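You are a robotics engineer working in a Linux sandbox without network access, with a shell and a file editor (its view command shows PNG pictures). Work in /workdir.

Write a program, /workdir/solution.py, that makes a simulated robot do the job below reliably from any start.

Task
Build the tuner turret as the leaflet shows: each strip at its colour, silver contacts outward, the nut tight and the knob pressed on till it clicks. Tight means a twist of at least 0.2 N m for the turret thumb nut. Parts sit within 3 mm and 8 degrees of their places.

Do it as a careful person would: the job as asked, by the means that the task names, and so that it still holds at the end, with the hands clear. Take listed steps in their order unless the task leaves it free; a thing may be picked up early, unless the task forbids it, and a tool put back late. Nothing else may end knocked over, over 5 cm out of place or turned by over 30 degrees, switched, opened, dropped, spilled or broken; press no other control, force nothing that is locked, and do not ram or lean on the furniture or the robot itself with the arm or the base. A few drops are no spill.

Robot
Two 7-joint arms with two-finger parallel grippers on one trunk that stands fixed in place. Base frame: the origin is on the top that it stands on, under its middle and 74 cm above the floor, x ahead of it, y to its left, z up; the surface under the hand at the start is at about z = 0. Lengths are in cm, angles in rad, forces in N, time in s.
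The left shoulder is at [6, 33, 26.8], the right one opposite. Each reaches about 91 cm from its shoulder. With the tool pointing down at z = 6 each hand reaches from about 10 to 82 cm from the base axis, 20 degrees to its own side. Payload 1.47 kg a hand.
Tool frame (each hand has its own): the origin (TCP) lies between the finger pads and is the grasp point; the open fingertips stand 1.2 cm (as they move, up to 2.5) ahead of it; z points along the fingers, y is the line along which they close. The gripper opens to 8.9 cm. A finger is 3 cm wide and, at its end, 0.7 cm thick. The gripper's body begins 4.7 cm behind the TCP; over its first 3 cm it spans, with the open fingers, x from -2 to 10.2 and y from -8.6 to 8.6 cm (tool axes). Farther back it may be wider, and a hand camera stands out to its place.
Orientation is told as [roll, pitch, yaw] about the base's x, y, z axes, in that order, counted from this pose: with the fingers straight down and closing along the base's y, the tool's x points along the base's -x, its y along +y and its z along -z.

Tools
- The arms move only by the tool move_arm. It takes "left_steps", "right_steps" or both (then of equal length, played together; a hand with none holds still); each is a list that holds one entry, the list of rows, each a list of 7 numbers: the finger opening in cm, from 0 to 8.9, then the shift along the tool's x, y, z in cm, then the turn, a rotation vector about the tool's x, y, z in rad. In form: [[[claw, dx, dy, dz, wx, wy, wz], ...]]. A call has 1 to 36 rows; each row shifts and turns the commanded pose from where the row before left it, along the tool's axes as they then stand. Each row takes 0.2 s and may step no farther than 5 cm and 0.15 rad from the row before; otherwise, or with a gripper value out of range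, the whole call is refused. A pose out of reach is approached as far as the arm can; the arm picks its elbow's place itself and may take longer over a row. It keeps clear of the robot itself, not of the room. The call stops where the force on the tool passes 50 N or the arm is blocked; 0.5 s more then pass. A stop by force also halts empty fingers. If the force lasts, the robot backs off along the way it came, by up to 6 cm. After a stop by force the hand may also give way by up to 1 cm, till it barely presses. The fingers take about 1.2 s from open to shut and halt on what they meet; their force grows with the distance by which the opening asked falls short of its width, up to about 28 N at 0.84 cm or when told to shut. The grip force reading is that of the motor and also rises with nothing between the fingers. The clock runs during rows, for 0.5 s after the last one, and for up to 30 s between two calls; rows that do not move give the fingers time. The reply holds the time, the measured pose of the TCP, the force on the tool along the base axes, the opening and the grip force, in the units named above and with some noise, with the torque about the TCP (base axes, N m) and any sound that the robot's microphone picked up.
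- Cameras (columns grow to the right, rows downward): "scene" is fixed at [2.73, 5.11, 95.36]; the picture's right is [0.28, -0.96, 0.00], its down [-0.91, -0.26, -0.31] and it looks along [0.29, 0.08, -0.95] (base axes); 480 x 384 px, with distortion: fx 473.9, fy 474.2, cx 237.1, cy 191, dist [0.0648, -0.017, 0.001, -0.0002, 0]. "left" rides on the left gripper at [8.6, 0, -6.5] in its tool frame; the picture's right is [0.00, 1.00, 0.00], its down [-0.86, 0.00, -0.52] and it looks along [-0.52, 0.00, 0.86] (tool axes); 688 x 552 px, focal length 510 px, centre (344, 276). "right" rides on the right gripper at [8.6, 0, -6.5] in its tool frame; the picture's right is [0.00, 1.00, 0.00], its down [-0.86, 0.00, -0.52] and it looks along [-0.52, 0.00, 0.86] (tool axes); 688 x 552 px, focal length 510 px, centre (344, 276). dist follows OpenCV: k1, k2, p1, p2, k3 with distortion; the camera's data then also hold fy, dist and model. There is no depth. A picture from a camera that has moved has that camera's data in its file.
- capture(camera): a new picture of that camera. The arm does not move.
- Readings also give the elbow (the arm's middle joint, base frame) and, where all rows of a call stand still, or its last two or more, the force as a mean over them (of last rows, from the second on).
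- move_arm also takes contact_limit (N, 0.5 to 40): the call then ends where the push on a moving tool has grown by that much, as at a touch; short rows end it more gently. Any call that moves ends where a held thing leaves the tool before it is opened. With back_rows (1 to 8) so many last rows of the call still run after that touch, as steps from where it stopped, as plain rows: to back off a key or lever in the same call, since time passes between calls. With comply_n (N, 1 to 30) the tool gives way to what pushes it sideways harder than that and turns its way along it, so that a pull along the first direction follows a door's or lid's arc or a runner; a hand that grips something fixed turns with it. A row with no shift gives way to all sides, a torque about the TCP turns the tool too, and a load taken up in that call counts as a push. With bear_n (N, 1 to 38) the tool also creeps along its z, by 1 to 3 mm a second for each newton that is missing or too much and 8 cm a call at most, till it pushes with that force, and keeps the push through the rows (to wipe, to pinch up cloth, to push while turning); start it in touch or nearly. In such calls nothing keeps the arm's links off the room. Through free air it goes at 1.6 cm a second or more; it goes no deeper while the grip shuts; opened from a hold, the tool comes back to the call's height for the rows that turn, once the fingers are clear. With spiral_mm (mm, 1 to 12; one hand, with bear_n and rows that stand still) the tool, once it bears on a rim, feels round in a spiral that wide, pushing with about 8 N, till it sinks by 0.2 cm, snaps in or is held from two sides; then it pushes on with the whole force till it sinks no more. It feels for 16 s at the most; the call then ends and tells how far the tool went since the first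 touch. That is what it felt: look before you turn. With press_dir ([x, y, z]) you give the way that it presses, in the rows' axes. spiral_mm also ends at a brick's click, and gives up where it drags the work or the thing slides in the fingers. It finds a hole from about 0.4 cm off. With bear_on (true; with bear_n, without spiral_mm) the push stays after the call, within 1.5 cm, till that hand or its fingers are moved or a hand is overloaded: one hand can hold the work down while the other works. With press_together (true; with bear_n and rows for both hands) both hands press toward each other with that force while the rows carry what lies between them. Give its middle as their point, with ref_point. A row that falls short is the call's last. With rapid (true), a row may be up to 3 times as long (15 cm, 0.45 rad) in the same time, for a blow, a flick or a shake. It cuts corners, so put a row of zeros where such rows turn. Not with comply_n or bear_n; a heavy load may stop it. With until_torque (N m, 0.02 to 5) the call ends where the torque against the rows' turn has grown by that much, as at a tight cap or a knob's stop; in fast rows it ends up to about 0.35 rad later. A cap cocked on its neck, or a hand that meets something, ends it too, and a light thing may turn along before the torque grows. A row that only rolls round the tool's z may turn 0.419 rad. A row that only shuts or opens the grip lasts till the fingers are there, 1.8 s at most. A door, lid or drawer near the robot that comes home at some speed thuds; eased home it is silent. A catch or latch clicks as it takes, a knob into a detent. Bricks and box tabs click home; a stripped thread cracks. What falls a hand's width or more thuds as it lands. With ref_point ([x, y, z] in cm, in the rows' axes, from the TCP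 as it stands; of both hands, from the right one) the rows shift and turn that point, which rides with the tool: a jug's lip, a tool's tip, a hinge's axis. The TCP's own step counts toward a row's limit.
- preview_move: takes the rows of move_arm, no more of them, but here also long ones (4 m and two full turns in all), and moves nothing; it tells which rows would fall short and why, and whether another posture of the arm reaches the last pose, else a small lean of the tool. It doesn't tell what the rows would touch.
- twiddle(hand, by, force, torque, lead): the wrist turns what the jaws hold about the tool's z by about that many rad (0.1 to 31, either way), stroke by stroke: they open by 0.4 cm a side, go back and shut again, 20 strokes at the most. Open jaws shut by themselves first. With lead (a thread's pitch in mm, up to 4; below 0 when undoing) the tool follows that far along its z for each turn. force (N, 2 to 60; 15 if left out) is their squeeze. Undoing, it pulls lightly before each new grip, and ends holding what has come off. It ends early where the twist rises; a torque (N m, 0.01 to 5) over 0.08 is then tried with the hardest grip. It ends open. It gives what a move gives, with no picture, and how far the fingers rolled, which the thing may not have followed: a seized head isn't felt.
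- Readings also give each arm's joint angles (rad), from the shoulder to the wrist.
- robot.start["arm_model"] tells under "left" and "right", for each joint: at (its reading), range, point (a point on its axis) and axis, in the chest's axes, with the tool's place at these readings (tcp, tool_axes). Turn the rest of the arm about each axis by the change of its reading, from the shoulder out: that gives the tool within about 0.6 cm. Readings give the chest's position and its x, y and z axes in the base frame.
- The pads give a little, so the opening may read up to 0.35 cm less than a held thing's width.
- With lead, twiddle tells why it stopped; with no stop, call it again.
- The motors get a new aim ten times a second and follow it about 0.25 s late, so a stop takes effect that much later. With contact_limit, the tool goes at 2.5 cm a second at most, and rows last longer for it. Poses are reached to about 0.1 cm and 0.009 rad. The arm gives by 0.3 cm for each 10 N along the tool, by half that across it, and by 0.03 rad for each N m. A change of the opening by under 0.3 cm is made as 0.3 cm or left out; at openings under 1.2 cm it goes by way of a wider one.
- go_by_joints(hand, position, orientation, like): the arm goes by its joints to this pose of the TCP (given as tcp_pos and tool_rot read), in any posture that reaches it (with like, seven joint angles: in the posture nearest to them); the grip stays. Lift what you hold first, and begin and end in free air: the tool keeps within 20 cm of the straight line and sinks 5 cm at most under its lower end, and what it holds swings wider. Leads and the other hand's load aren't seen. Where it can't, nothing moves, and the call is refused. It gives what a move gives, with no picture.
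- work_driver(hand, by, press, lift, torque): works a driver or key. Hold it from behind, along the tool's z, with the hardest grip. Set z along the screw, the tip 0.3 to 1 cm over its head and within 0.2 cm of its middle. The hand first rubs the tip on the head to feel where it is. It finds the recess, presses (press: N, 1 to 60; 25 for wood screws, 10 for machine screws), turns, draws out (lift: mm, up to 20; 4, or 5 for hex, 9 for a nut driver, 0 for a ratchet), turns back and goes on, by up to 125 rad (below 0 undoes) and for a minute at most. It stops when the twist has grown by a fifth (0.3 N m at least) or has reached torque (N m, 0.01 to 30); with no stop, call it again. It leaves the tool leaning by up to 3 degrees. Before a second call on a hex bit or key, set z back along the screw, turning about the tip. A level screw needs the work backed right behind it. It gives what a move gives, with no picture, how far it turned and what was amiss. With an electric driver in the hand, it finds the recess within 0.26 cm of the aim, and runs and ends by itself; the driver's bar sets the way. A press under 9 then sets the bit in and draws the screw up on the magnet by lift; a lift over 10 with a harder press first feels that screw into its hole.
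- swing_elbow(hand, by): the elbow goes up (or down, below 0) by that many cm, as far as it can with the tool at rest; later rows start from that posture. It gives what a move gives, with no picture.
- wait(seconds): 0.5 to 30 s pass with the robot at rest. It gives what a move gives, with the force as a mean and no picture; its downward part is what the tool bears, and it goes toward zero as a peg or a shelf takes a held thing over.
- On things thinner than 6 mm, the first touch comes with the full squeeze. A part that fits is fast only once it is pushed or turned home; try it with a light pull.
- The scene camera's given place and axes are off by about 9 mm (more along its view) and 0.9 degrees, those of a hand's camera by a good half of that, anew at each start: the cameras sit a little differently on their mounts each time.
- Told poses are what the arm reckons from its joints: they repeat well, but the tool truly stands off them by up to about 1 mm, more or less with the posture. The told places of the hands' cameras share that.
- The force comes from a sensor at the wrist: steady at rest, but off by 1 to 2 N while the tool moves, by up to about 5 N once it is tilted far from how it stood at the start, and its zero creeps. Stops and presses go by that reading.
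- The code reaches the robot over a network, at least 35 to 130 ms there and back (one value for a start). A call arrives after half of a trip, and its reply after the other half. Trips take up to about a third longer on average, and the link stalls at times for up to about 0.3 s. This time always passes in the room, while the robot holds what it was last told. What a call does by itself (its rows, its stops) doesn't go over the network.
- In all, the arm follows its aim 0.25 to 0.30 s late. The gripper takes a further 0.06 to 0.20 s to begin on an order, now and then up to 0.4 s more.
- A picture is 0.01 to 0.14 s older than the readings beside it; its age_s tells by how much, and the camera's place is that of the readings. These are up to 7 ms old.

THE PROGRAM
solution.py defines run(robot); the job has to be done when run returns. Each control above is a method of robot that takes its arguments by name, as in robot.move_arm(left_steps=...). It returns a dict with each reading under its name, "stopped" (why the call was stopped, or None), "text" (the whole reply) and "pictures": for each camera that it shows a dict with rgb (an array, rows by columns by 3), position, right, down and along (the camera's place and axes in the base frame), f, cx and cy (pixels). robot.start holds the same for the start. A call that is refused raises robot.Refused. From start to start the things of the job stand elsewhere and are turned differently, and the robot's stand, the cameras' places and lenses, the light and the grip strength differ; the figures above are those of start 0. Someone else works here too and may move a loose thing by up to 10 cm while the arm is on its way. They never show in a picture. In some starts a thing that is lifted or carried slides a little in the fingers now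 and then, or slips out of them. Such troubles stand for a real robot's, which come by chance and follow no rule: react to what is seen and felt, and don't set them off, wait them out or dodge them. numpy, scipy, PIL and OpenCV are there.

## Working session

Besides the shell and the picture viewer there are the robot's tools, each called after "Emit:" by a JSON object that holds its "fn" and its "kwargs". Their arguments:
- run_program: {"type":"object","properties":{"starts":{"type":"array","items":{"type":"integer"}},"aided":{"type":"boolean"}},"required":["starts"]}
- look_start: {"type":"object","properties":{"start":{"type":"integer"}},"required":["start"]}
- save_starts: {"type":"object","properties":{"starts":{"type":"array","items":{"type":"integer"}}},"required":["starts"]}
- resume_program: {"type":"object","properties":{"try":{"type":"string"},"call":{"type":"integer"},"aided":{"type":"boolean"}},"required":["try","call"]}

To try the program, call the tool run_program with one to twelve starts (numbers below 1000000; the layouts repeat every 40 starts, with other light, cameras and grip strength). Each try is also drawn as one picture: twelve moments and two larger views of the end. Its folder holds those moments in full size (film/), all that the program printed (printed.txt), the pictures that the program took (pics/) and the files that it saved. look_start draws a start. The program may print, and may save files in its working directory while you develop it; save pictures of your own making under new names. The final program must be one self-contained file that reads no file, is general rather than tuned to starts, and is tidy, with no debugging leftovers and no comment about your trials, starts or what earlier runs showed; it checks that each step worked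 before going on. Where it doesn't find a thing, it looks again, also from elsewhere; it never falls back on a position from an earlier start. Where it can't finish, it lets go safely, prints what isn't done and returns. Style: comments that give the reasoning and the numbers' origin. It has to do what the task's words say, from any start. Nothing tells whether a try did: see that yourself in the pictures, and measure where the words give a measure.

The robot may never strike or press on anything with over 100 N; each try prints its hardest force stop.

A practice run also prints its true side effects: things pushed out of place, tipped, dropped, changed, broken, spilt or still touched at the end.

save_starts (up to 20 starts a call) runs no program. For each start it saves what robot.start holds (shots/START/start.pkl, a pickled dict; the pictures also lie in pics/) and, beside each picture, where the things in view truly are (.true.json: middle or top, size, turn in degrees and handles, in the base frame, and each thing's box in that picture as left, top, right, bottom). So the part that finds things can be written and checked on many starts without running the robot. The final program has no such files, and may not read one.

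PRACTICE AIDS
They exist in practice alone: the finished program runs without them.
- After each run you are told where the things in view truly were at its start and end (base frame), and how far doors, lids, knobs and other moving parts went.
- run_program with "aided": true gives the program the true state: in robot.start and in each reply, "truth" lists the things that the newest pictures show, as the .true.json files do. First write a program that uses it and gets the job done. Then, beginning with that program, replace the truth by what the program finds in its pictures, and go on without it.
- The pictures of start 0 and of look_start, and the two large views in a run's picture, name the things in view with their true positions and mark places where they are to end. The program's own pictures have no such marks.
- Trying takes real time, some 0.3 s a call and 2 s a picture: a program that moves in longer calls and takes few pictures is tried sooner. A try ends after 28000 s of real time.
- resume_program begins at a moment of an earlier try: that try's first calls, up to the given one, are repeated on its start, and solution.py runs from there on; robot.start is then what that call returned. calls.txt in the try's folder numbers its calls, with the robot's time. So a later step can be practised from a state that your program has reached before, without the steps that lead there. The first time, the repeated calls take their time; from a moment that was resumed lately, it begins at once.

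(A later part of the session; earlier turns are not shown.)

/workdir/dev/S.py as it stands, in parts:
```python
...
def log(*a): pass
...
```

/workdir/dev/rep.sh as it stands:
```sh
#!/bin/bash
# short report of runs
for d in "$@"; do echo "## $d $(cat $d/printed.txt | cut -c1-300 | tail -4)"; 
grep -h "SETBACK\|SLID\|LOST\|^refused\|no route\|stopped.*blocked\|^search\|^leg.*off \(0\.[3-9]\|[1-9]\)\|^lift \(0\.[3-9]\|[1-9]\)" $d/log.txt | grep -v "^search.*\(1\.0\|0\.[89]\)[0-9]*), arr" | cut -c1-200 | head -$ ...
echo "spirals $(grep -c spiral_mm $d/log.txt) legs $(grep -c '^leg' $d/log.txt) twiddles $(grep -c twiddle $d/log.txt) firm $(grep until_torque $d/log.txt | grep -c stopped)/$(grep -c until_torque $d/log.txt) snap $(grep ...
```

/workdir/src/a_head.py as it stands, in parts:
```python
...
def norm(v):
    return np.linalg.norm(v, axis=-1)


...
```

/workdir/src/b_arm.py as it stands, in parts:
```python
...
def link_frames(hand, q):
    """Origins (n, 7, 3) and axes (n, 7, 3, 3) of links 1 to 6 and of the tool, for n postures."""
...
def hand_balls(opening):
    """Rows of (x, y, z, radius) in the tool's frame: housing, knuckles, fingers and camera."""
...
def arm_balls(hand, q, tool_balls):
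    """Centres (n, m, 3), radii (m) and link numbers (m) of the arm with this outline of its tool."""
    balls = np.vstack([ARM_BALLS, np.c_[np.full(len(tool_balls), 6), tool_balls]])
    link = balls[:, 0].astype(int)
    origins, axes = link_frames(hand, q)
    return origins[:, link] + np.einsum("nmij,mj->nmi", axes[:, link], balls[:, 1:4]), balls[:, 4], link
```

Emit:
{"fn": "run_program", "kwargs": {"starts": [50,57,48,54,43,44,64,65,67,68,70,73], "aided": true}}

```text
start 50: the program ran to its end; ended at 1087 s after 638 calls; force stops 0; side effects: none; picture: runs/029_start50/film.png
truly, at the start (base frame, cm): red channel strip middle [23.3, 16.8, 3.9], turned -113.0 degrees; orange channel strip middle [23.3, 29.8, 3.9], turned -113.0 degrees; yellow channel strip middle [26.4, 24.2, 3.9], turned -113.0 degrees; green channel strip middle [29.4, 18.5, 3.9], turned -113.0 degrees; blue channel strip middle [18.7, 18.7, 3.9], turned -113.0 degrees; purple channel strip middle [32.5, 25.9, 3.9], turned -113.0 degrees; grey channel strip middle [21.8, 26.1, 3.9], turned -113.0 degrees; white channel strip middle [24.8, 20.5, 3.9], turned -113.0 degrees; brown channel strip middle [27.9, 14.8, 3.9], turned -113.0 degrees; black channel strip middle [27.9, 27.8, 3.9], turned -113.0 degrees; pink channel strip middle [31.0, 22.2, 3.9], turned -113.0 degrees; teal channel strip middle [20.2, 22.4, 3.9], turned -113.0 degrees; retaining plate middle [23.9, -20.2, 0.7], turned 86.0 degrees; detent star middle [24.6, -9.7, 0.6], turned -29.0 degrees; nylon collar middle [28.4, -26.8, 0.5], turned 90.0 degrees; turret thumb nut middle [9.3, -5.2, 0.7], turned 2.0 degrees
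truly, at the end (base frame, cm): red channel strip middle [18.7, 3.0, 6.2], turned -90.0 degrees; orange channel strip middle [19.1, 4.6, 6.2], turned -120.0 degrees; yellow channel strip middle [20.4, 5.8, 6.2], turned -153.0 degrees; green channel strip middle [22.0, 6.3, 6.2], turned 180.0 degrees; blue channel strip middle [23.6, 5.9, 6.2], turned 150.0 degrees; white channel strip middle [24.9, 1.4, 6.2], turned 60.0 degrees; brown channel strip middle [23.6, 0.1, 6.2], turned 33.0 degrees; black channel strip middle [22.0, -0.3, 6.2], turned 0.0 degrees; pink channel strip middle [20.4, 0.1, 6.2], turned -29.0 degrees; teal channel strip middle [19.1, 1.3, 6.2], turned -59.0 degrees; retaining plate middle [22.1, 3.0, 10.4], turned 112.0 degrees; detent star middle [22.0, 2.9, 11.6], turned 0.0 degrees; turret thumb nut middle [22.0, 3.0, 13.9], turned -15.0 degrees; channel knob middle [22.0, 3.0, 15.8], turned -69.0 degrees

start 57: the program ran to its end; ended at 1105 s after 770 calls; force stops 0; side effects: none; picture: runs/029_start57/film.png
truly, at the start (base frame, cm): red channel strip middle [23.2, 16.1, 3.9], turned -106.0 degrees; orange channel strip middle [21.6, 29.1, 3.9], turned -106.0 degrees; yellow channel strip middle [25.4, 23.8, 3.9], turned -106.0 degrees; green channel strip middle [29.1, 18.6, 3.9], turned -106.0 degrees; blue channel strip middle [18.4, 17.5, 3.9], turned -106.0 degrees; purple channel strip middle [31.3, 26.3, 3.9], turned -106.0 degrees; grey channel strip middle [20.6, 25.2, 3.9], turned -106.0 degrees; white channel strip middle [24.3, 20.0, 3.9], turned -106.0 degrees; brown channel strip middle [28.0, 14.8, 3.9], turned -106.0 degrees; black channel strip middle [26.4, 27.7, 3.9], turned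 -106.0 degrees; pink channel strip middle [30.2, 22.5, 3.9], turned -106.0 degrees; teal channel strip middle [19.5, 21.4, 3.9], turned -106.0 degrees; retaining plate middle [36.1, -16.8, 0.7], turned 155.0 degrees; detent star middle [36.8, 0.0, 0.6], turned -126.0 degrees; nylon collar middle [5.9, 12.1, 0.5], turned 4.0 degrees; turret thumb nut middle [8.2, -14.5, 0.7], turned -51.0 degrees
truly, at the end (base frame, cm): red channel strip middle [18.7, 3.0, 6.2], turned -88.0 degrees; orange channel strip middle [19.1, 4.6, 6.2], turned -120.0 degrees; yellow channel strip middle [20.4, 5.8, 6.2], turned -152.0 degrees; green channel strip middle [22.0, 6.3, 6.2], turned 180.0 degrees; blue channel strip middle [23.7, 5.8, 6.2], turned 152.0 degrees; purple channel strip middle [24.8, 4.7, 6.2], turned 115.0 degrees; grey channel strip middle [25.3, 3.0, 6.2], turned 90.0 degrees; white channel strip middle [24.9, 1.4, 6.2], turned 60.0 degrees; brown channel strip middle [23.6, 0.1, 6.2], turned 28.0 degrees; black channel strip middle [22.0, -0.3, 6.2], turned 0.0 degrees; pink channel strip middle [20.3, 0.1, 6.2], turned -30.0 degrees; teal channel strip middle [19.1, 1.3, 6.2], turned -60.0 degrees; retaining plate middle [22.0, 2.9, 10.4], turned -174.0 degrees; detent star middle [22.0, 3.0, 11.6], turned -121.0 degrees; nylon collar middle [22.0, 3.0, 12.7], turned 7.0 degrees; turret thumb nut middle [22.0, 3.0, 13.9], turned -92.0 degrees
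Stopped: the fingers met something over the knob. Not done: knob

start 48: the program ran to its end; ended at 1117 s after 727 calls; force stops 0; side effects: none; picture: runs/029_start48/film.png
truly, at the start (base frame, cm): red channel strip middle [24.9, 21.4, 3.9], turned -86.0 degrees; orange channel strip middle [19.0, 33.0, 3.9], turned -86.0 degrees; yellow channel strip middle [24.3, 29.4, 3.9], turned -86.0 degrees; green channel strip middle [29.5, 25.8, 3.9], turned -86.0 degrees; blue channel strip middle [19.9, 21.0, 3.9], turned -86.0 degrees; purple channel strip middle [28.9, 33.8, 3.9], turned -86.0 degrees; grey channel strip middle [19.3, 29.0, 3.9], turned -86.0 degrees; white channel strip middle [24.6, 25.4, 3.9], turned -86.0 degrees; brown channel strip middle [29.9, 21.8, 3.9], turned -86.0 degrees; black channel strip middle [23.9, 33.4, 3.9], turned -86.0 degrees; pink channel strip middle [29.2, 29.8, 3.9], turned -86.0 degrees; teal channel strip middle [19.6, 25.0, 3.9], turned -86.0 degrees; retaining plate middle [37.6, -14.3, 0.7], turned 162.0 degrees; detent star middle [40.2, -1.8, 0.6], turned 168.0 degrees; nylon collar middle [33.0, -2.5, 0.5], turned -20.0 degrees; turret thumb nut middle [26.9, -11.0, 0.7], turned -27.0 degrees
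truly, at the end (base frame, cm): red channel strip middle [23.7, 8.0, 6.2], turned -90.0 degrees; orange channel strip middle [24.2, 9.6, 6.2], turned -120.0 degrees; yellow channel strip middle [25.3, 10.8, 6.2], turned -152.0 degrees; green channel strip middle [27.0, 11.3, 6.2], turned 179.0 degrees; blue channel strip middle [28.6, 10.8, 6.2], turned 150.0 degrees; purple channel strip middle [29.9, 9.6, 6.2], turned 121.0 degrees; grey channel strip middle [30.3, 7.9, 6.2], turned 90.0 degrees; white channel strip middle [29.9, 6.3, 6.2], turned 59.0 degrees; brown channel strip middle [28.6, 5.1, 6.2], turned 30.0 degrees; black channel strip middle [27.0, 4.7, 6.2], turned -2.0 degrees; pink channel strip middle [25.4, 5.1, 6.2], turned -30.0 degrees; teal channel strip middle [24.1, 6.4, 6.2], turned -59.0 degrees; retaining plate middle [27.0, 8.0, 10.4], turned -168.0 degrees; detent star middle [27.0, 8.0, 11.6], turned -151.0 degrees; nylon collar middle [27.0, 8.0, 12.7], turned 8.0 degrees; turret thumb nut middle [27.0, 8.0, 13.9], turned -14.0 degrees
Stopped: the fingers met something over the knob. Not done: knob

start 54: the program ran to its end; ended at 1006 s after 593 calls; force stops 0; side effects: none; picture: runs/029_start54/film.png
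truly, at the start (base frame, cm): red channel strip middle [23.5, 21.1, 3.9], turned -97.0 degrees; orange channel strip middle [20.1, 33.7, 3.9], turned -97.0 degrees; yellow channel strip middle [24.6, 29.1, 3.9], turned -97.0 degrees; green channel strip middle [29.0, 24.5, 3.9], turned -97.0 degrees; blue channel strip middle [18.6, 21.8, 3.9], turned -97.0 degrees; purple channel strip middle [30.0, 32.4, 3.9], turned -97.0 degrees; grey channel strip middle [19.6, 29.7, 3.9], turned -97.0 degrees; white channel strip middle [24.1, 25.1, 3.9], turned -97.0 degrees; brown channel strip middle [28.5, 20.5, 3.9], turned -97.0 degrees; black channel strip middle [25.1, 33.0, 3.9], turned -97.0 degrees; pink channel strip middle [29.5, 28.4, 3.9], turned -97.0 degrees; teal channel strip middle [19.1, 25.7, 3.9], turned -97.0 degrees; retaining plate middle [21.8, -5.2, 0.7], turned -159.0 degrees; detent star middle [35.5, -7.7, 0.6], turned -94.0 degrees; nylon collar middle [42.7, -9.6, 0.5], turned 148.0 degrees; turret thumb nut middle [10.6, 4.5, 0.7], turned -26.0 degrees
truly, at the end (base frame, cm): red channel strip middle [23.7, 8.0, 6.2], turned -94.0 degrees; orange channel strip middle [24.1, 9.6, 6.2], turned -120.0 degrees; yellow channel strip middle [25.3, 10.9, 6.2], turned -151.0 degrees; green channel strip middle [27.0, 11.3, 6.2], turned -180.0 degrees; blue channel strip middle [28.7, 10.9, 6.2], turned 149.0 degrees; purple channel strip middle [29.9, 9.6, 6.2], turned 120.0 degrees; grey channel strip middle [30.3, 8.0, 6.2], turned 90.0 degrees; white channel strip middle [29.8, 6.3, 6.2], turned 60.0 degrees; brown channel strip middle [28.6, 5.1, 6.2], turned 29.0 degrees; black channel strip middle [27.0, 4.7, 6.2], turned 0.0 degrees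; pink channel strip middle [25.3, 5.1, 6.2], turned -28.0 degrees; teal channel strip middle [24.1, 6.3, 6.2], turned -58.0 degrees; retaining plate middle [27.0, 8.0, 10.4], turned -130.0 degrees; detent star middle [27.1, 8.0, 11.6], turned -61.0 degrees; nylon collar middle [27.0, 8.0, 12.7], turned 176.0 degrees; turret thumb nut middle [27.0, 8.0, 13.9], turned -73.0 degrees

start 43: the program ran to its end; ended at 1042 s after 644 calls; force stops 0; side effects: none; picture: runs/029_start43/film.png
truly, at the start (base frame, cm): red channel strip middle [31.1, 17.9, 3.9], turned -89.0 degrees; orange channel strip middle [25.9, 29.8, 3.9], turned -89.0 degrees; yellow channel strip middle [31.0, 25.9, 3.9], turned -89.0 degrees; green channel strip middle [36.0, 22.0, 3.9], turned -89.0 degrees; blue channel strip middle [26.1, 17.8, 3.9], turned -89.0 degrees; purple channel strip middle [35.9, 30.0, 3.9], turned -89.0 degrees; grey channel strip middle [26.0, 25.8, 3.9], turned -89.0 degrees; white channel strip middle [31.0, 21.9, 3.9], turned -89.0 degrees; brown channel strip middle [36.1, 18.0, 3.9], turned -89.0 degrees; black channel strip middle [30.9, 29.9, 3.9], turned -89.0 degrees; pink channel strip middle [36.0, 26.0, 3.9], turned -89.0 degrees; teal channel strip middle [26.0, 21.8, 3.9], turned -89.0 degrees; retaining plate middle [34.0, -16.8, 0.7], turned 45.0 degrees; detent star middle [36.6, -5.6, 0.6], turned -156.0 degrees; nylon collar middle [12.4, -23.5, 0.5], turned -132.0 degrees; turret thumb nut middle [22.4, -14.1, 0.7], turned -145.0 degrees
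truly, at the end (base frame, cm): red channel strip middle [18.7, 3.0, 6.2], turned -90.0 degrees; orange channel strip middle [19.1, 4.6, 6.2], turned -124.0 degrees; yellow channel strip middle [20.3, 5.8, 6.2], turned -149.0 degrees; green channel strip middle [22.0, 6.3, 6.2], turned 180.0 degrees; blue channel strip middle [23.7, 5.8, 6.2], turned 153.0 degrees; purple channel strip middle [24.8, 4.7, 6.2], turned 120.0 degrees; grey channel strip middle [25.3, 3.0, 6.2], turned 90.0 degrees; white channel strip middle [24.8, 1.3, 6.2], turned 60.0 degrees; brown channel strip middle [23.7, 0.1, 6.2], turned 30.0 degrees; black channel strip middle [22.0, -0.3, 6.2], turned 0.0 degrees; pink channel strip middle [20.4, 0.1, 6.2], turned -28.0 degrees; teal channel strip middle [19.1, 1.4, 6.2], turned -60.0 degrees; retaining plate middle [22.0, 3.0, 10.4], turned 67.0 degrees; detent star middle [22.0, 3.0, 11.6], turned -121.0 degrees; nylon collar middle [22.0, 3.0, 12.7], turned 103.0 degrees; channel knob middle [22.0, 3.0, 15.8], turned -31.0 degrees

start 44: the program ran to its end; ended at 1069 s after 637 calls; force stops 0; side effects: none; picture: runs/029_start44/film.png
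truly, at the start (base frame, cm): red channel strip middle [29.5, 43.6, 3.9], turned -109.0 degrees; orange channel strip middle [28.6, 56.6, 3.9], turned -109.0 degrees; yellow channel strip middle [32.0, 51.2, 3.9], turned -109.0 degrees; green channel strip middle [35.5, 45.8, 3.9], turned -109.0 degrees; blue channel strip middle [24.7, 45.2, 3.9], turned -109.0 degrees; purple channel strip middle [38.0, 53.4, 3.9], turned -109.0 degrees; grey channel strip middle [27.3, 52.8, 3.9], turned -109.0 degrees; white channel strip middle [30.7, 47.4, 3.9], turned -109.0 degrees; brown channel strip middle [34.2, 42.0, 3.9], turned -109.0 degrees; black channel strip middle [33.3, 55.0, 3.9], turned -109.0 degrees; pink channel strip middle [36.7, 49.6, 3.9], turned -109.0 degrees; teal channel strip middle [26.0, 49.0, 3.9], turned -109.0 degrees; retaining plate middle [38.3, 5.0, 0.7], turned -66.0 degrees; detent star middle [20.1, 6.2, 0.6], turned -161.0 degrees; nylon collar middle [35.2, 18.0, 0.5], turned -26.0 degrees; channel knob middle [32.1, 12.9, 1.0], turned 172.0 degrees
truly, at the end (base frame, cm): red channel strip middle [23.7, 28.0, 6.2], turned -91.0 degrees; orange channel strip middle [24.1, 29.7, 6.2], turned -121.0 degrees; yellow channel strip middle [25.4, 30.8, 6.2], turned -148.0 degrees; green channel strip middle [27.0, 31.3, 6.2], turned 177.0 degrees; blue channel strip middle [28.7, 30.8, 6.2], turned 151.0 degrees; purple channel strip middle [29.9, 29.6, 6.2], turned 120.0 degrees; grey channel strip middle [30.3, 28.0, 6.2], turned 90.0 degrees; white channel strip middle [29.9, 26.3, 6.2], turned 60.0 degrees; brown channel strip middle [28.7, 25.1, 6.2], turned 27.0 degrees; black channel strip middle [27.0, 24.7, 6.2], turned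 -3.0 degrees; pink channel strip middle [25.4, 25.1, 6.2], turned -29.0 degrees; teal channel strip middle [24.1, 26.3, 6.2], turned -60.0 degrees; retaining plate middle [27.0, 28.0, 10.4], turned -38.0 degrees; detent star middle [27.0, 28.0, 11.6], turned -121.0 degrees; nylon collar middle [27.1, 28.0, 12.7], turned -29.0 degrees; turret thumb nut middle [27.0, 28.0, 13.9], turned 73.0 degrees

start 64: the program ran to its end; ended at 1088 s after 617 calls; force stops 0; side effects: none; picture: runs/029_start64/film.png
truly, at the start (base frame, cm): red channel strip middle [28.3, 23.4, 3.9], turned -112.0 degrees; orange channel strip middle [28.1, 36.4, 3.9], turned -112.0 degrees; yellow channel strip middle [31.3, 30.8, 3.9], turned -112.0 degrees; green channel strip middle [34.4, 25.2, 3.9], turned -112.0 degrees; blue channel strip middle [23.6, 25.2, 3.9], turned -112.0 degrees; purple channel strip middle [37.4, 32.6, 3.9], turned -112.0 degrees; grey channel strip middle [26.6, 32.6, 3.9], turned -112.0 degrees; white channel strip middle [29.8, 27.1, 3.9], turned -112.0 degrees; brown channel strip middle [32.9, 21.5, 3.9], turned -112.0 degrees; black channel strip middle [32.7, 34.5, 3.9], turned -112.0 degrees; pink channel strip middle [35.9, 28.9, 3.9], turned -112.0 degrees; teal channel strip middle [25.1, 28.9, 3.9], turned -112.0 degrees; retaining plate middle [37.6, 0.0, 0.7], turned 32.0 degrees; detent star middle [6.9, -8.8, 0.6], turned -75.0 degrees; nylon collar middle [14.7, -15.5, 0.5], turned 98.0 degrees; turret thumb nut middle [22.4, -5.5, 0.7], turned -84.0 degrees
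truly, at the end (base frame, cm): red channel strip middle [18.7, 8.0, 6.2], turned -91.0 degrees; orange channel strip middle [19.2, 9.6, 6.2], turned -122.0 degrees; yellow channel strip middle [20.4, 10.8, 6.2], turned -150.0 degrees; green channel strip middle [22.0, 11.2, 6.2], turned 180.0 degrees; blue channel strip middle [23.6, 10.8, 6.2], turned 150.0 degrees; purple channel strip middle [24.9, 9.6, 6.2], turned 117.0 degrees; grey channel strip middle [25.3, 8.0, 6.2], turned 89.0 degrees; white channel strip middle [24.9, 6.4, 6.2], turned 59.0 degrees; brown channel strip middle [23.7, 5.1, 6.2], turned 30.0 degrees; black channel strip middle [22.0, 4.7, 6.2], turned -1.0 degrees; pink channel strip middle [20.3, 5.1, 6.2], turned -30.0 degrees; teal channel strip middle [19.1, 6.3, 6.2], turned -60.0 degrees; retaining plate middle [22.0, 8.0, 10.4], turned 61.0 degrees; detent star middle [22.0, 8.0, 11.6], turned -61.0 degrees; nylon collar middle [22.1, 8.0, 12.7], turned 155.0 degrees; turret thumb nut middle [22.0, 8.0, 13.9], turned -39.0 degrees

start 65: the program ran to its end; ended at 1077 s after 599 calls; force stops 0; side effects: none; picture: runs/029_start65/film.png
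truly, at the start (base frame, cm): red channel strip middle [27.6, 30.4, 3.9], turned -58.0 degrees; yellow channel strip middle [23.4, 37.3, 3.9], turned -58.0 degrees; green channel strip middle [29.8, 36.5, 3.9], turned -58.0 degrees; blue channel strip middle [23.4, 27.8, 3.9], turned -58.0 degrees; purple channel strip middle [25.6, 43.3, 3.9], turned -58.0 degrees; grey channel strip middle [19.2, 34.6, 3.9], turned -58.0 degrees; white channel strip middle [25.5, 33.9, 3.9], turned -58.0 degrees; brown channel strip middle [31.9, 33.1, 3.9], turned -58.0 degrees; black channel strip middle [21.3, 40.7, 3.9], turned -58.0 degrees; pink channel strip middle [27.7, 39.9, 3.9], turned -58.0 degrees; teal channel strip middle [21.3, 31.2, 3.9], turned -58.0 degrees; retaining plate middle [41.0, 15.4, 0.7], turned 157.0 degrees; detent star middle [11.7, -5.1, 0.6], turned -88.0 degrees; nylon collar middle [27.3, -15.6, 0.5], turned 11.0 degrees; turret thumb nut middle [14.2, 12.7, 0.7], turned 91.0 degrees; channel knob middle [19.5, -3.9, 1.0], turned -101.0 degrees
truly, at the end (base frame, cm): red channel strip middle [23.6, 13.1, 6.2], turned -90.0 degrees; orange channel strip middle [24.1, 14.7, 6.2], turned -124.0 degrees; yellow channel strip middle [25.3, 15.9, 6.2], turned -151.0 degrees; green channel strip middle [27.0, 16.4, 6.2], turned 179.0 degrees; blue channel strip middle [28.6, 15.9, 6.2], turned 149.0 degrees; purple channel strip middle [29.8, 14.7, 6.2], turned 119.0 degrees; grey channel strip middle [30.2, 13.0, 6.2], turned 89.0 degrees; white channel strip middle [29.8, 11.4, 6.2], turned 59.0 degrees; brown channel strip middle [28.6, 10.2, 6.2], turned 29.0 degrees; black channel strip middle [26.9, 9.8, 6.2], turned -1.0 degrees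; pink channel strip middle [25.3, 10.2, 6.2], turned -30.0 degrees; teal channel strip middle [24.1, 11.4, 6.2], turned -61.0 degrees; retaining plate middle [27.0, 13.0, 10.4], turned 157.0 degrees; detent star middle [26.9, 13.1, 11.6], turned -59.0 degrees; turret thumb nut middle [26.9, 13.1, 13.9], turned 19.0 degrees; channel knob middle [26.9, 13.1, 15.8], turned -101.0 degrees

start 67: the program ran to its end; ended at 1097 s after 634 calls; force stops 0; side effects: none; picture: runs/029_start67/film.png
truly, at the start (base frame, cm): red channel strip middle [19.9, 22.5, 3.9], turned -112.0 degrees; orange channel strip middle [19.8, 35.5, 3.9], turned -112.0 degrees; yellow channel strip middle [22.9, 29.9, 3.9], turned -112.0 degrees; green channel strip middle [26.0, 24.3, 3.9], turned -112.0 degrees; blue channel strip middle [15.3, 24.4, 3.9], turned -112.0 degrees; purple channel strip middle [29.1, 31.7, 3.9], turned -112.0 degrees; white channel strip middle [21.4, 26.2, 3.9], turned -112.0 degrees; brown channel strip middle [24.5, 20.6, 3.9], turned -112.0 degrees; black channel strip middle [24.4, 33.6, 3.9], turned -112.0 degrees; pink channel strip middle [27.5, 28.0, 3.9], turned -112.0 degrees; teal channel strip middle [16.8, 28.1, 3.9], turned -112.0 degrees; channel knob middle [9.9, -12.1, 1.0], turned 159.0 degrees; turret leaflet middle [52.9, 6.1, 13.3], turned -99.0 degrees; strip block middle [22.0, 28.1, 1.5], turned -112.0 degrees; turret drum middle [22.0, 8.0, 8.1], turned -90.0 degrees
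truly, at the end (base frame, cm): red channel strip middle [18.7, 8.0, 6.2], turned -90.0 degrees; orange channel strip middle [19.2, 9.6, 6.2], turned -120.0 degrees; yellow channel strip middle [20.4, 10.9, 6.2], turned -150.0 degrees; green channel strip middle [22.0, 11.3, 6.2], turned -180.0 degrees; blue channel strip middle [23.6, 10.8, 6.2], turned 149.0 degrees; purple channel strip middle [24.9, 9.6, 6.2], turned 117.0 degrees; grey channel strip middle [25.3, 8.0, 6.2], turned 90.0 degrees; white channel strip middle [24.8, 6.4, 6.2], turned 60.0 degrees; teal channel strip middle [19.1, 6.3, 6.2], turned -60.0 degrees; retaining plate middle [22.0, 8.0, 10.4], turned -38.0 degrees; detent star middle [22.0, 8.0, 11.6], turned -152.0 degrees; nylon collar middle [22.0, 8.0, 12.7], turned -32.0 degrees; channel knob middle [22.0, 8.0, 15.8], turned -171.0 degrees

start 68: the program ran to its end; ended at 574 s after 416 calls; force stops 0; side effects: none; picture: runs/029_start68/film.png
truly, at the start (base frame, cm): red channel strip middle [34.5, 21.9, 3.9], turned -88.0 degrees; orange channel strip middle [29.2, 33.8, 3.9], turned -88.0 degrees; yellow channel strip middle [34.3, 29.9, 3.9], turned -88.0 degrees; green channel strip middle [39.4, 26.1, 3.9], turned -88.0 degrees; blue channel strip middle [29.5, 21.8, 3.9], turned -88.0 degrees; purple channel strip middle [39.2, 34.1, 3.9], turned -88.0 degrees; grey channel strip middle [29.3, 29.8, 3.9], turned -88.0 degrees; white channel strip middle [34.4, 25.9, 3.9], turned -88.0 degrees; brown channel strip middle [39.5, 22.1, 3.9], turned -88.0 degrees; black channel strip middle [34.2, 33.9, 3.9], turned -88.0 degrees; pink channel strip middle [39.3, 30.1, 3.9], turned -88.0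 degrees; teal channel strip middle [29.4, 25.8, 3.9], turned -88.0 degrees; retaining plate middle [27.8, -7.0, 0.7], turned -79.0 degrees; detent star middle [38.1, -21.2, 0.6], turned -170.0 degrees; nylon collar middle [17.0, 12.8, 0.5], turned 156.0 degrees; turret thumb nut middle [11.9, 4.6, 0.7], turned 139.0 degrees
truly, at the end (base frame, cm): red channel strip middle [23.7, 8.0, 6.2], turned -95.0 degrees; orange channel strip middle [24.2, 9.7, 6.2], turned -121.0 degrees; yellow channel strip middle [25.4, 10.8, 6.2], turned -150.0 degrees; green channel strip middle [27.0, 11.3, 6.2], turned 180.0 degrees; blue channel strip middle [28.7, 10.9, 6.2], turned 150.0 degrees; purple channel strip middle [29.8, 9.6, 6.2], turned 121.0 degrees; grey channel strip middle [30.3, 8.0, 6.2], turned 90.0 degrees; white channel strip middle [29.9, 6.4, 6.2], turned 56.0 degrees; brown channel strip middle [36.2, 17.2, 0.6], turned -156.0 degrees; black channel strip middle [34.2, 33.9, 3.9], turned -88.0 degrees; pink channel strip middle [39.3, 30.0, 3.9], turned -88.0 degrees; teal channel strip middle [29.4, 25.7, 3.9], turned -88.0 degrees; retaining plate middle [27.8, -7.0, 0.7], turned -79.0 degrees; detent star middle [38.1, -21.2, 0.6], turned -170.0 degrees; nylon collar middle [17.0, 12.8, 0.5], turned 156.0 degrees; turret thumb nut middle [11.9, 4.6, 0.7], turned 139.0 degrees
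Stopped: the brown strip isn't where it was. Not done: brown strip, black strip, pink strip, teal strip, retaining plate, detent star, nylon collar, thumb nut, knob

start 70: the program ran to its end; ended at 1045 s after 624 calls; force stops 0; side effects: none; picture: runs/029_start70/film.png
truly, at the start (base frame, cm): red channel strip middle [28.6, 24.6, 3.9], turned -119.0 degrees; orange channel strip middle [29.9, 37.6, 3.9], turned -119.0 degrees; yellow channel strip middle [32.4, 31.7, 3.9], turned -119.0 degrees; green channel strip middle [34.9, 25.8, 3.9], turned -119.0 degrees; blue channel strip middle [24.2, 27.0, 3.9], turned -119.0 degrees; purple channel strip middle [38.7, 32.8, 3.9], turned -119.0 degrees; grey channel strip middle [28.0, 34.1, 3.9], turned -119.0 degrees; white channel strip middle [30.5, 28.2, 3.9], turned -119.0 degrees; brown channel strip middle [33.0, 22.2, 3.9], turned -119.0 degrees; black channel strip middle [34.3, 35.2, 3.9], turned -119.0 degrees; pink channel strip middle [36.8, 29.3, 3.9], turned -119.0 degrees; teal channel strip middle [26.1, 30.5, 3.9], turned -119.0 degrees; retaining plate middle [41.2, 8.6, 0.7], turned -132.0 degrees; detent star middle [43.8, -8.3, 0.6], turned 121.0 degrees; nylon collar middle [43.6, 15.7, 0.5], turned -55.0 degrees; turret thumb nut middle [16.3, -6.6, 0.7], turned -180.0 degrees
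truly, at the end (base frame, cm): red channel strip middle [23.7, 8.0, 6.2], turned -89.0 degrees; orange channel strip middle [24.2, 9.7, 6.2], turned -120.0 degrees; yellow channel strip middle [25.3, 10.8, 6.2], turned -151.0 degrees; green channel strip middle [27.0, 11.2, 6.2], turned 180.0 degrees; blue channel strip middle [28.6, 10.8, 6.2], turned 149.0 degrees; purple channel strip middle [29.9, 9.6, 6.2], turned 120.0 degrees; grey channel strip middle [30.4, 8.0, 6.2], turned 90.0 degrees; white channel strip middle [29.8, 6.3, 6.2], turned 61.0 degrees; brown channel strip middle [28.6, 5.2, 6.2], turned 32.0 degrees; black channel strip middle [27.0, 4.7, 6.2], turned 0.0 degrees; pink channel strip middle [25.4, 5.1, 6.2], turned -30.0 degrees; teal channel strip middle [24.1, 6.3, 6.2], turned -60.0 degrees; retaining plate middle [27.0, 8.0, 10.4], turned -144.0 degrees; detent star middle [27.0, 8.0, 11.6], turned 149.0 degrees; nylon collar middle [27.0, 7.9, 12.7], turned -57.0 degrees; turret thumb nut middle [27.0, 8.0, 13.9], turned 161.0 degrees

start 73: the program ran to its end; ended at 958 s after 571 calls; force stops 0; side effects: none; picture: runs/029_start73/film.png
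truly, at the start (base frame, cm): red channel strip middle [18.2, 48.0, 3.9], turned -109.0 degrees; orange channel strip middle [17.4, 61.0, 3.9], turned -109.0 degrees; yellow channel strip middle [20.8, 55.6, 3.9], turned -109.0 degrees; green channel strip middle [24.2, 50.1, 3.9], turned -109.0 degrees; blue channel strip middle [13.4, 49.7, 3.9], turned -109.0 degrees; purple channel strip middle [26.8, 57.7, 3.9], turned -109.0 degrees; grey channel strip middle [16.1, 57.2, 3.9], turned -109.0 degrees; white channel strip middle [19.5, 51.8, 3.9], turned -109.0 degrees; brown channel strip middle [22.9, 46.4, 3.9], turned -109.0 degrees; black channel strip middle [22.1, 59.3, 3.9], turned -109.0 degrees; pink channel strip middle [25.5, 53.9, 3.9], turned -109.0 degrees; teal channel strip middle [14.8, 53.4, 3.9], turned -109.0 degrees; retaining plate middle [34.8, 34.0, 0.7], turned 90.0 degrees; detent star middle [19.9, 16.8, 0.6], turned -95.0 degrees; nylon collar middle [21.9, 11.8, 0.5], turned -126.0 degrees; turret thumb nut middle [13.9, 14.6, 0.7], turned 73.0 degrees
truly, at the end (base frame, cm): red channel strip middle [18.7, 33.0, 6.2], turned -91.0 degrees; orange channel strip middle [19.1, 34.6, 6.2], turned -120.0 degrees; green channel strip middle [22.1, 36.3, 6.2], turned -178.0 degrees; blue channel strip middle [23.7, 35.9, 6.2], turned 153.0 degrees; purple channel strip middle [24.9, 34.6, 6.2], turned 119.0 degrees; grey channel strip middle [25.3, 33.0, 6.2], turned 91.0 degrees; white channel strip middle [24.9, 31.3, 6.2], turned 61.0 degrees; brown channel strip middle [23.7, 30.2, 6.2], turned 31.0 degrees; black channel strip middle [22.0, 29.7, 6.2], turned -1.0 degrees; pink channel strip middle [20.4, 30.1, 6.2], turned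 -30.0 degrees; teal channel strip middle [19.2, 31.3, 6.2], turned -60.0 degrees; retaining plate middle [22.0, 33.0, 10.4], turned 128.0 degrees; detent star middle [22.0, 33.0, 11.6], turned -30.0 degrees; nylon collar middle [22.0, 33.0, 12.7], turned -96.0 degrees; turret thumb nut middle [22.0, 33.0, 13.9], turned 119.0 degrees; channel knob middle [22.0, 33.0, 15.8], turned 12.0 degrees
```

```bash
cd /workdir && N=7 dev/rep.sh runs/029*; echo; grep -n -A22 "take brown" runs/029_start68/log.txt | head -40 | cut -c1-210
```

```text
## runs/029_start43 
leg left off 0.36 [52.45  3.96 62.09] 3.6
leg left off 0.38 [31.35  5.77 36.02] 1.7
leg left off 0.43 [21.86 11.79 23.62] 2.2
lift 0.39999999999999986
SLID retaining plate 592.0 go_by_joints [-0.19  0.04  0.17] dtilt 1 [21.8, 3.1, 18.5] open 2.04
LOST in move_arm 628.6 stopped in row 5 (right hand): the held thing left the tool; the commanded pose is now the measured one []
SETBACK the detent star slipped out of the fingers [36.61 -5.61 14.73]
spirals 1 legs 195 twiddles 16 firm 3/3 snap 1 thud 0
## runs/029_start44 
SETBACK the detent star isn't where it was 
search detent star (np.float64(0.6996055960655212), array([20.17,  6.26,  0.  ]))
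LOST in move_arm 654.1 stopped in row 6 (right hand): the held thing left the tool; the commanded pose is now the measured one ['heard: thud']
SETBACK the detent star slipped out of the fingers [20.1   6.29 16.1 ]
search detent star (np.float64(0.6999396800994873), array([20.04,  6.4 ,  0.  ]))
spirals 2 legs 184 twiddles 16 firm 3/3 snap 1 thud 1
## runs/029_start48 Stopped: the fingers met something over the knob. Not done: knob
leg left off 0.42 [54.16 30.05 78.39] 2.6
leg left off 0.39 [49.04 -1.48 53.7 ] 4.5
SETBACK the fingers met something over the knob 
SETBACK the fingers met something over the knob 
search knob (np.float64(0.6297731399536133), array([ 10.83, -10.53,   0.  ]))
SETBACK the fingers met something over the knob 
search knob (np.float64(0.6208438873291016), array([ 10.83, -10.53,   0.  ]))
spirals 0 legs 180 twiddles 16 firm 3/3 snap 0 thud 0
## runs/029_start50 
leg left off 0.52 [44.7  24.45 78.87] 3.1
SETBACK the fingers missed the thumb nut 
leg left off 0.32 [ 24.   -12.95  30.51] 5.1
refused right [-0.33  0.9   2.48  2.69  2.38 -1.24 -1.56] [-0.32  0.89  2.5   2.66  2.64 -1.3  -1.66] it found no way there; nothing moved
refused right [-0.33  0.9   2.48  2.69  2.38 -1.24 -1.56] [-0.33  0.89  2.49  2.68  2.51 -1.27 -1.61] it found no way there; nothing moved
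refused right [-0.33  0.9   2.48  2.69  2.38 -1.24 -1.56] [-0.33  0.9   2.48  2.69  2.45 -1.25 -1.59] it found no way there; nothing moved
refused right [-0.46  0.83  2.53  2.67  2.5  -1.19 -1.7 ] [-0.33  0.89  2.49  2.68  2.51 -1.27 -1.61] it found no way there; nothing moved
spirals 1 legs 184 twiddles 16 firm 3/3 snap 1 thud 0
## runs/029_start54 
leg left off 0.41 [55.56 26.49 75.65] 0.8
leg left off 0.33 [50.1   0.43 48.07] 4.6
refused right [-0.3  -0.73  0.78  2.48 -2.1  -0.92  0.41] [-0.49 -0.89  0.83  2.56 -2.51 -1.33  0.46] it found no way there; nothing moved
refused right [-0.38 -0.79  0.79  2.52 -2.32 -1.11  0.45] [-0.49 -0.89  0.83  2.56 -2.51 -1.33  0.46] it found no way there; nothing moved
refused right [-0.4  -0.81  0.8   2.54 -2.43 -1.19  0.48] [-0.49 -0.89  0.83  2.56 -2.51 -1.33  0.46] it found no way there; nothing moved
spirals 1 legs 157 twiddles 16 firm 3/3 snap 1 thud 0
## runs/029_start57 Stopped: the fingers met something over the knob. Not done: knob
leg left off 0.36 [37.96 -6.34 73.78] 3.6
leg left off 0.34 [54.8   2.55 62.2 ] 1.8
refused right [-0.41  0.79  2.29  2.5   2.16 -0.96 -0.13] [-0.42  0.77  2.39  2.57  2.62 -1.24 -0.3 ] it found no way there; nothing moved
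refused right [-0.4   0.81  2.34  2.54  2.37 -1.11 -0.19] [-0.42  0.77  2.39  2.57  2.62 -1.24 -0.3 ] it found no way there; nothing moved
refused right [-0.38  0.81  2.36  2.56  2.47 -1.19 -0.22] [-0.42  0.77  2.39  2.57  2.62 -1.24 -0.3 ] it found no way there; nothing moved
refused right [-0.21  0.8   1.93  2.29  2.56 -1.37 -1.53] [-0.5   0.91  2.29  2.6   2.59 -1.45 -2.5 ] it found no way there; nothing moved
refused right [-0.36  0.86  2.11  2.44  2.57 -1.41 -2.02] [-0.5   0.91  2.29  2.6   2.59 -1.45 -2.5 ] it found no way there; nothing moved
spirals 2 legs 182 twiddles 16 firm 3/3 snap 0 thud 0
## runs/029_start64 
lift 0.39999999999999986
refused right [-0.12 -0.72  0.75  2.5  -2.1  -0.9   0.78] [-0.32 -0.86  0.84  2.56 -2.52 -1.3   0.64] it found no way there; nothing moved
refused right [-0.21 -0.78  0.79  2.53 -2.32 -1.09  0.71] [-0.32 -0.86  0.84  2.56 -2.52 -1.3   0.64] it found no way there; nothing moved
refused right [-0.25 -0.81  0.81  2.55 -2.42 -1.18  0.68] [-0.32 -0.86  0.84  2.56 -2.52 -1.3   0.64] it found no way there; nothing moved
spirals 4 legs 168 twiddles 16 firm 3/3 snap 1 thud 0
## runs/029_start65 
leg left off 0.37 [55.44  7.68 63.71] 0.7
spirals 4 legs 176 twiddles 17 firm 3/3 snap 1 thud 0
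## runs/029_start67 
SETBACK the fingers missed the thumb nut 
search knob (np.float64(0.7298482060432434), array([ 10.  , -12.13,   0.  ]))
spirals 4 legs 195 twiddles 16 firm 3/3 snap 1 thud 0
## runs/029_start68 Stopped: the brown strip isn't where it was. Not done: brown strip, black strip, pink strip, teal strip, retaining plate, detent star, nylon collar, thumb nut, knob
leg left off 0.49 [53.11 29.35 84.82] 3.7
SLID orange strip 186.3 move_arm [-0.23  0.14 -0.05] dtilt 1 [29.2, 33.7, 6.0] open 1.2
SLID yellow strip 219.1 move_arm [-0.23  0.19  0.01] dtilt 1 [34.3, 29.9, 5.9] open 1.2
SLID green strip 251.8 move_arm [-0.22  0.07 -0.11] dtilt 0 [39.4, 26.0, 21.6] open 1.2
SLID blue strip 280.2 move_arm [-0.25  0.08  0.01] dtilt 0 [29.6, 21.8, 5.9] open 1.2
SLID grey strip 357.0 go_by_joints [-0.2  -0.11  0.18] dtilt 0 [32.4, 16.7, 21.0] open 1.2
SLID white strip 404.2 move_arm [-0.15  0.19  0.06] dtilt 1 [29.9, 6.4, 7.5] open 1.2
spirals 0 legs 158 twiddles 0 firm 0/0 snap 0 thud 1
## runs/029_start70 
leg left off 0.47 [51.57  4.32 65.8 ] 2.4
leg left off 0.37 [54.1   8.16 59.58] 1.9
LOST in move_arm 205.7 stopped in row 2 (left hand): the held thing left the tool; the commanded pose is now the measured one []
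SETBACK the orange strip slipped out of the fingers [29.88 37.5   2.53]
SLID orange strip 227.8 go_by_joints [-0.27  0.    0.01] dtilt 3 [30.9, 23.5, 21.7] open 1.2
leg left off 0.35 [35.92 14.58 27.79] 4.6
spirals 3 legs 176 twiddles 16 firm 3/4 snap 1 thud 0
## runs/029_start73 
leg left off 0.31 [55.36 26.22 79.31] 0.5
SLID brown strip 372.9 go_by_joints [-0.33  0.02  0.02] dtilt 0 [24.5, 42.4, 21.6] open 1.2
spirals 2 legs 153 twiddles 16 firm 3/3 snap 1 thud 0

376:take brown strip left (np.float64(6.305685307179586), 0.0) [39.53 21.95  0.5 ]
377-  move_arm left t=416.3 p=[39.55, 21.95, 18.2] F=[0.0, -0.1, -0.2] o=3.0  
378-picture v040_left_brown
379-head [-0.12  0.   -0.  ] 0.57 0.55
380-TRUTH brown channel strip lying err [0.09 0.04 0.  ] tilt 0 dyaw 0.7
381-  move_arm left t=418.8 p=[39.35, 21.92, 11.22] F=[0.1, -0.3, -0.1] o=3.0  
382-  move_arm left t=420.5 p=[39.37, 21.87, 8.7] F=[0.1, -0.1, 0.3] o=3.0 {'contact_limit': 6} 
383-  move_arm left t=421.9 p=[39.37, 21.87, 8.7] F=[0.1, 0.0, 0.2] o=1.2  
384-  move_arm left t=423.0 p=[39.39, 21.9, 10.78] F=[0.4, -0.2, -0.1] o=1.2  
385-  move_arm left t=424.9 p=[39.46, 21.86, 26.33] F=[0.2, 0.2, -0.1] o=1.2  
386-travel left 0.0 0.9 [-2.04  0.51  1.57  1.84  2.61 -1.34 -2.42]
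387-leg left off 0.02 [36.98 15.68 26.32] 3.0
388-LOST in go_by_joints 428.4 stopped (left hand): the held thing left the tool; the commanded pose is now the measured one ['heard: thud']
389-SETBACK the brown strip slipped out of the fingers [34.97 12.35 17.99]
390-  move_arm left t=429.8 p=[35.05, 12.43, 26.26] F=[0.1, -0.2, 0.1] o=2.2  
391-  move_arm left t=432.3 p=[35.05, 12.43, 26.25] F=[0.2, -0.2, 0.2] o=8.84  
392-travel left 0.0 0.5 [-2.04  0.56  2.43  2.12  2.48 -1.31 -2.05]
393-leg left off 0.06 [36.64 19.92 29.71] 2.6
394-leg left off 0.11 [36.16 26.82 33.19] 2.8
395-picture v041_left_brown
396-block score 0.7076844435471755
397-  move_arm left t=438.3 p=[36.12, 26.77, 33.11] F=[0.5, -0.5, 0.1] o=3.0  
398-travel left -0.1 0.5 [-1.53  0.5   1.62  1.87  2.62 -1.33  0.2 ]
--
402:take brown strip left (np.float64(6.313185307179586), 0.0) [39.18 21.77  0.5 ]
403-  move_arm left t=444.8 p=[39.13, 21.7, 18.18] F=[0.4, -0.1, 0.0] o=3.0  
404-picture v042_left_brown
405-head [-0.25  0.1   0.  ] 0.22 0.0
406-SETBACK the brown strip isn't where it was 
407-  move_arm left t=446.8 p=[39.16, 21.69, 20.61] F=[0.2, -0.3, 0.1] o=3.0  
408-  move_arm left t=448.8 p=[39.16, 21.68, 20.57] F=[0.1, -0.2, 0.1] o=8.84  
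409-travel left 0.1 0.7 [-1.87  0.74  2.17  1.99  2.75 -1.34  2.5 ]
410-leg left off 0.01 [38.57 24.98 23.96] 4.4
411-leg left off 0.01 [37.26 27.54 28.32] 3.6
412-leg left off 0.01 [35.02 29.38 33.19] 2.6
413-picture v043_left_brown
414-block score 0.7104590489314153
415-  move_arm left t=457.1 p=[34.98, 29.34, 33.15] F=[0.3, 0.0, -0.2] o=3.0  
416-travel left -0.1 0.5 [-1.53  0.5   1.62  1.88  2.62 -1.33  0.21]
417-leg left off 0.01 [36.9  27.31 30.19] 3.0
```

```bash
cd /workdir && for s in 57 48; do grep -n -A16 "take knob" runs/029_start$s/log.txt | head -17 | cut -c1-230; echo; done
```

```text
746:take knob right (np.float64(4.71238898038469), -0.17) [ 13.4  -22.47   0.  ]
747-  move_arm right t=980.4 p=[13.45, -19.45, 21.4] F=[-0.3, 0.5, 0.0] o=4.63  
748-picture v067_right_knob
749-part knob [ 13.33 -22.29] 0.95 0.87
750-  move_arm right t=982.4 p=[13.45, -19.47, 21.31] F=[-0.2, 0.3, -0.1] o=4.63  ["right hand out of reach, approached as far as the arm can: row 1 (row 1: the arm would meet the robot's body; short by 2.3 cm and 0.0 rad)"]
751-picture v068_right_knob
752-part knob [ 13.32 -22.32] 0.96 0.88
753-  move_arm right t=984.7 p=[13.4, -19.79, 19.21] F=[-0.4, 0.1, 0.0] o=4.63  ["right hand out of reach, approached as far as the arm can: row 1 (row 1: the arm would meet the robot's body; short by 0.5 cm and 0.0 rad)"]
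754-  move_arm right t=985.5 p=[13.4, -19.79, 19.22] F=[-0.4, 0.0, 0.2] o=4.63 {'contact_limit': 6} ["right hand out of reach, approached as far as the arm can: row 1 (row 1: the arm would meet the robot's body; short by 0.4 cm an
755-SETBACK the fingers met something over the knob 
756-  move_arm right t=986.3 p=[13.39, -19.65, 20.59] F=[-0.7, -0.1, 0.4] o=4.63  
757-picture v069_right_knob
758-search knob (np.float64(0.9420459270477295), array([ 13.29, -22.31,   0.  ]))
759-travel right 1.7 2.0 [-0.68  0.75  2.34  2.57  2.67 -1.36 -2.7 ]
760-refused right [-1.06  0.54  2.52  2.57  2.81 -1.23 -3.01] [-0.68  0.75  2.34  2.57  2.67 -1.36 -2.7 ] it found no way there; nothing moved
761-refused right [-1.06  0.54  2.52  2.57  2.81 -1.23 -3.01] [-0.87  0.65  2.43  2.57  2.74 -1.29 -2.85] it found no way there; nothing moved
762-refused right [-1.06  0.54  2.52  2.57  2.81 -1.23 -3.01] [-0.96  0.59  2.47  2.57  2.77 -1.26 -2.93] it found no way there; nothing moved

695:take knob left (np.float64(2.6179938779914944), 0.0) [ 10.8  -10.53   0.  ]
696-  move_arm left t=955.7 p=[10.77, -10.54, 21.19] F=[-0.4, -0.2, -0.5] o=4.67  
697-picture v068_left_knob
698-part knob [ 10.79 -10.54] 0.63 0.86
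699-  move_arm left t=958.2 p=[10.77, -10.52, 14.45] F=[0.0, -0.4, -0.2] o=4.67  ['left hand out of reach, approached as far as the arm can: row 3 (row 3: the arm would meet the other arm; short by 0.5 cm and 0.0 rad)']
700-picture v069_left_knob
701-part knob [ 10.82 -10.53] 0.8 0.91
702-  move_arm left t=960.4 p=[10.78, -10.54, 14.35] F=[-0.1, -0.3, -0.3] o=4.67  ['left hand out of reach, approached as far as the arm can: row 1 (row 1: the arm would meet the other arm; short by 2.8 cm and 0.0 rad)']
703-  move_arm left t=961.3 p=[10.79, -10.54, 14.36] F=[-0.3, -0.3, -0.5] o=4.67 {'contact_limit': 6} ['left hand out of reach, approached as far as the arm can: row 1 (row 1: the arm would meet the other arm; short by 0.5 cm and 
704-SETBACK the fingers met something over the knob 
705-  move_arm left t=962.3 p=[10.8, -10.55, 16.33] F=[-0.3, -0.2, -0.7] o=4.67  
706-  move_arm left t=963.3 p=[10.82, -10.49, 20.58] F=[-0.5, -0.2, -0.4] o=4.67  
707-picture v070_left_knob
708-  move_arm left t=966.1 p=[10.81, -10.5, 20.54] F=[-0.6, -0.1, -0.7] o=8.88  
709-travel left 0.8 1.1 [-0.58  0.71 -1.45  1.59 -2.32 -1.27  2.61]
710-leg left off 0.03 [ 10.82 -14.39  26.01] 0.5
711-picture v071_left_knob
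```

```bash
cd /workdir && cat > /tmp/ref4.py <<'EOF'
exec(open('dev/S.py').read())
import re
B=[]
for r in sorted(_g.glob('runs/029_*')):
    for l in open(r+'/log.txt'):
        m=re.match(r'creep (\w+) \[([^\]]*)\]',l)
        if m: B.append((r[-2:],m[1],np.array(m[2].split(),float)))
print(len(B))
last=None
for s,h,q in B:
    if last is not None and np.abs(q-last).max()<0.12: continue
    last=q
    o,A=link_frames(h,q); o=o[0];A=A[0]
    c,rad,link=arm_balls(h,q,hand_balls(4)); c=c[0]
    def gap(m1,m2): return (norm(c[m1][:,None]-c[m2][None])-rad[m1][:,None]-rad[m2][None]).min().round(1)
    print(s,h[0],q,'tcp',o[6].round(0),'elb',o[3].round(0),'wr',o[4].round(0),'g',gap(link==6,link==0),gap(link==6,link==1),gap(link==6,link==2),gap(link==6,link==3),gap(link==6,link==4))
EOF
python /tmp/ref4.py | head -48; cat runs/029_start57/log.txt runs/029_start48/log.txt | grep -o "the arm would[^;]*" | sort | uniq -c;  cat runs/02*/log.txt | grep -o "(row [0-9]*: [^;]*" | sed 's/row [0-9]*//' | sort | uniq -c
```

```text
99
48 l [-0.67  0.73 -1.29  1.58 -2.41 -1.35  2.66] tcp [ 12. -11.  22.] elb [19. 16. 48.] wr [  8. -17.  47.] g 28.7 22.7 20.1 8.8 5.9
50 r [-0.33  0.9   2.48  2.69  2.38 -1.24 -1.56] tcp [  9. -12.  20.] elb [ 26. -37.  48.] wr [  0. -13.  45.] g 8.7 12.4 14.9 9.7 5.4
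50 r [-0.46  0.83  2.54  2.67  2.5  -1.19 -1.7 ] tcp [  8. -14.  21.] elb [ 24. -39.  50.] wr [  1. -13.  45.] g 7.9 12.4 15.0 10.3 5.4
50 r [-0.54  0.78  2.58  2.65  2.63 -1.18 -1.81] tcp [  7. -15.  21.] elb [ 22. -40.  51.] wr [  1. -12.  46.] g 7.0 11.9 14.6 10.5 5.4
50 r [-0.73  0.7   2.66  2.62  2.78 -1.15 -2.  ] tcp [  6. -17.  21.] elb [ 19. -41.  52.] wr [  2. -11.  46.] g 6.7 12.0 14.8 10.9 5.5
50 r [-0.84  0.65  2.71  2.61  2.86 -1.15 -2.12] tcp [  6. -17.  21.] elb [ 17. -42.  53.] wr [  2. -11.  46.] g 6.5 11.9 14.7 10.9 5.5
54 r [-0.4  -0.81  0.8   2.54 -2.43 -1.19  0.48] tcp [ 19. -13.  21.] elb [-10. -22.  50.] wr [ 25. -17.  46.] g 11.5 14.7 17.0 10.7 5.9
54 r [-0.34 -0.76  0.79  2.53 -2.56 -1.22  0.6 ] tcp [ 18. -16.  21.] elb [ -9. -24.  51.] wr [ 25. -16.  46.] g 9.3 13.5 15.9 10.3 5.8
57 r [-0.38  0.81  2.36  2.56  2.47 -1.19 -0.22] tcp [  9. -11.  21.] elb [ 25. -36.  50.] wr [ 3. -9. 46.] g 10.7 14.2 16.4 10.9 6.1
57 r [-0.47  0.75  2.41  2.56  2.63 -1.22 -0.34] tcp [  8. -14.  21.] elb [ 23. -38.  51.] wr [ 3. -9. 46.] g 7.8 12.1 14.6 10.5 6.0
57 r [-0.36  0.86  2.11  2.44  2.57 -1.41 -2.02] tcp [ 13. -15.  21.] elb [ 27. -36.  48.] wr [11. -5. 45.] g 11.9 12.7 14.9 7.6 5.5
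57 r [-0.49  0.81  2.2   2.51  2.61 -1.39 -2.33] tcp [ 13. -17.  21.] elb [ 25. -38.  49.] wr [11. -6. 45.] g 9.7 10.9 13.4 8.0 5.6
57 r [-0.67  0.69  2.29  2.52  2.69 -1.32 -2.58] tcp [ 13. -18.  21.] elb [ 21. -40.  52.] wr [11. -7. 45.] g 9.0 10.9 13.5 9.1 5.8
57 r [-0.8   0.63  2.37  2.53  2.73 -1.3  -2.76] tcp [ 13. -19.  21.] elb [ 19. -41.  53.] wr [11. -7. 45.] g 8.6 10.7 13.4 9.5 6.0
57 r [-0.9   0.61  2.44  2.55  2.76 -1.28 -2.89] tcp [ 13. -19.  21.] elb [ 17. -41.  53.] wr [11. -8. 45.] g 7.7 10.5 13.2 9.8 6.1
57 r [-1.06  0.54  2.52  2.57  2.81 -1.23 -3.01] tcp [ 13. -20.  21.] elb [ 14. -41.  54.] wr [12. -8. 43.] g 7.1 10.6 13.6 10.5 6.2
57 r [-0.94  0.6   2.47  2.55  2.77 -1.27 -2.92] tcp [ 13. -19.  21.] elb [ 16. -42.  53.] wr [11. -8. 45.] g 7.7 10.6 13.4 10.0 6.2
57 r [-1.06  0.53  2.51  2.56  2.82 -1.22 -3.02] tcp [ 13. -19.  20.] elb [ 14. -41.  54.] wr [13. -8. 44.] g 7.4 10.9 13.8 10.6 6.3
64 r [-0.25 -0.81  0.81  2.55 -2.42 -1.18  0.68] tcp [ 16. -12.  21.] elb [-11. -25.  50.] wr [ 22. -14.  46.] g 11.6 14.6 16.9 10.7 5.7
64 r [-0.2  -0.76  0.79  2.54 -2.57 -1.22  0.76] tcp [ 15. -15.  21.] elb [-10. -26.  51.] wr [ 22. -14.  46.] g 8.8 13.2 15.6 10.2 5.7
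     55 the arm would meet the other arm
     24 the arm would meet the robot's body
     55 (: the arm would meet the other arm
     26 (: the arm would meet the robot's body
```

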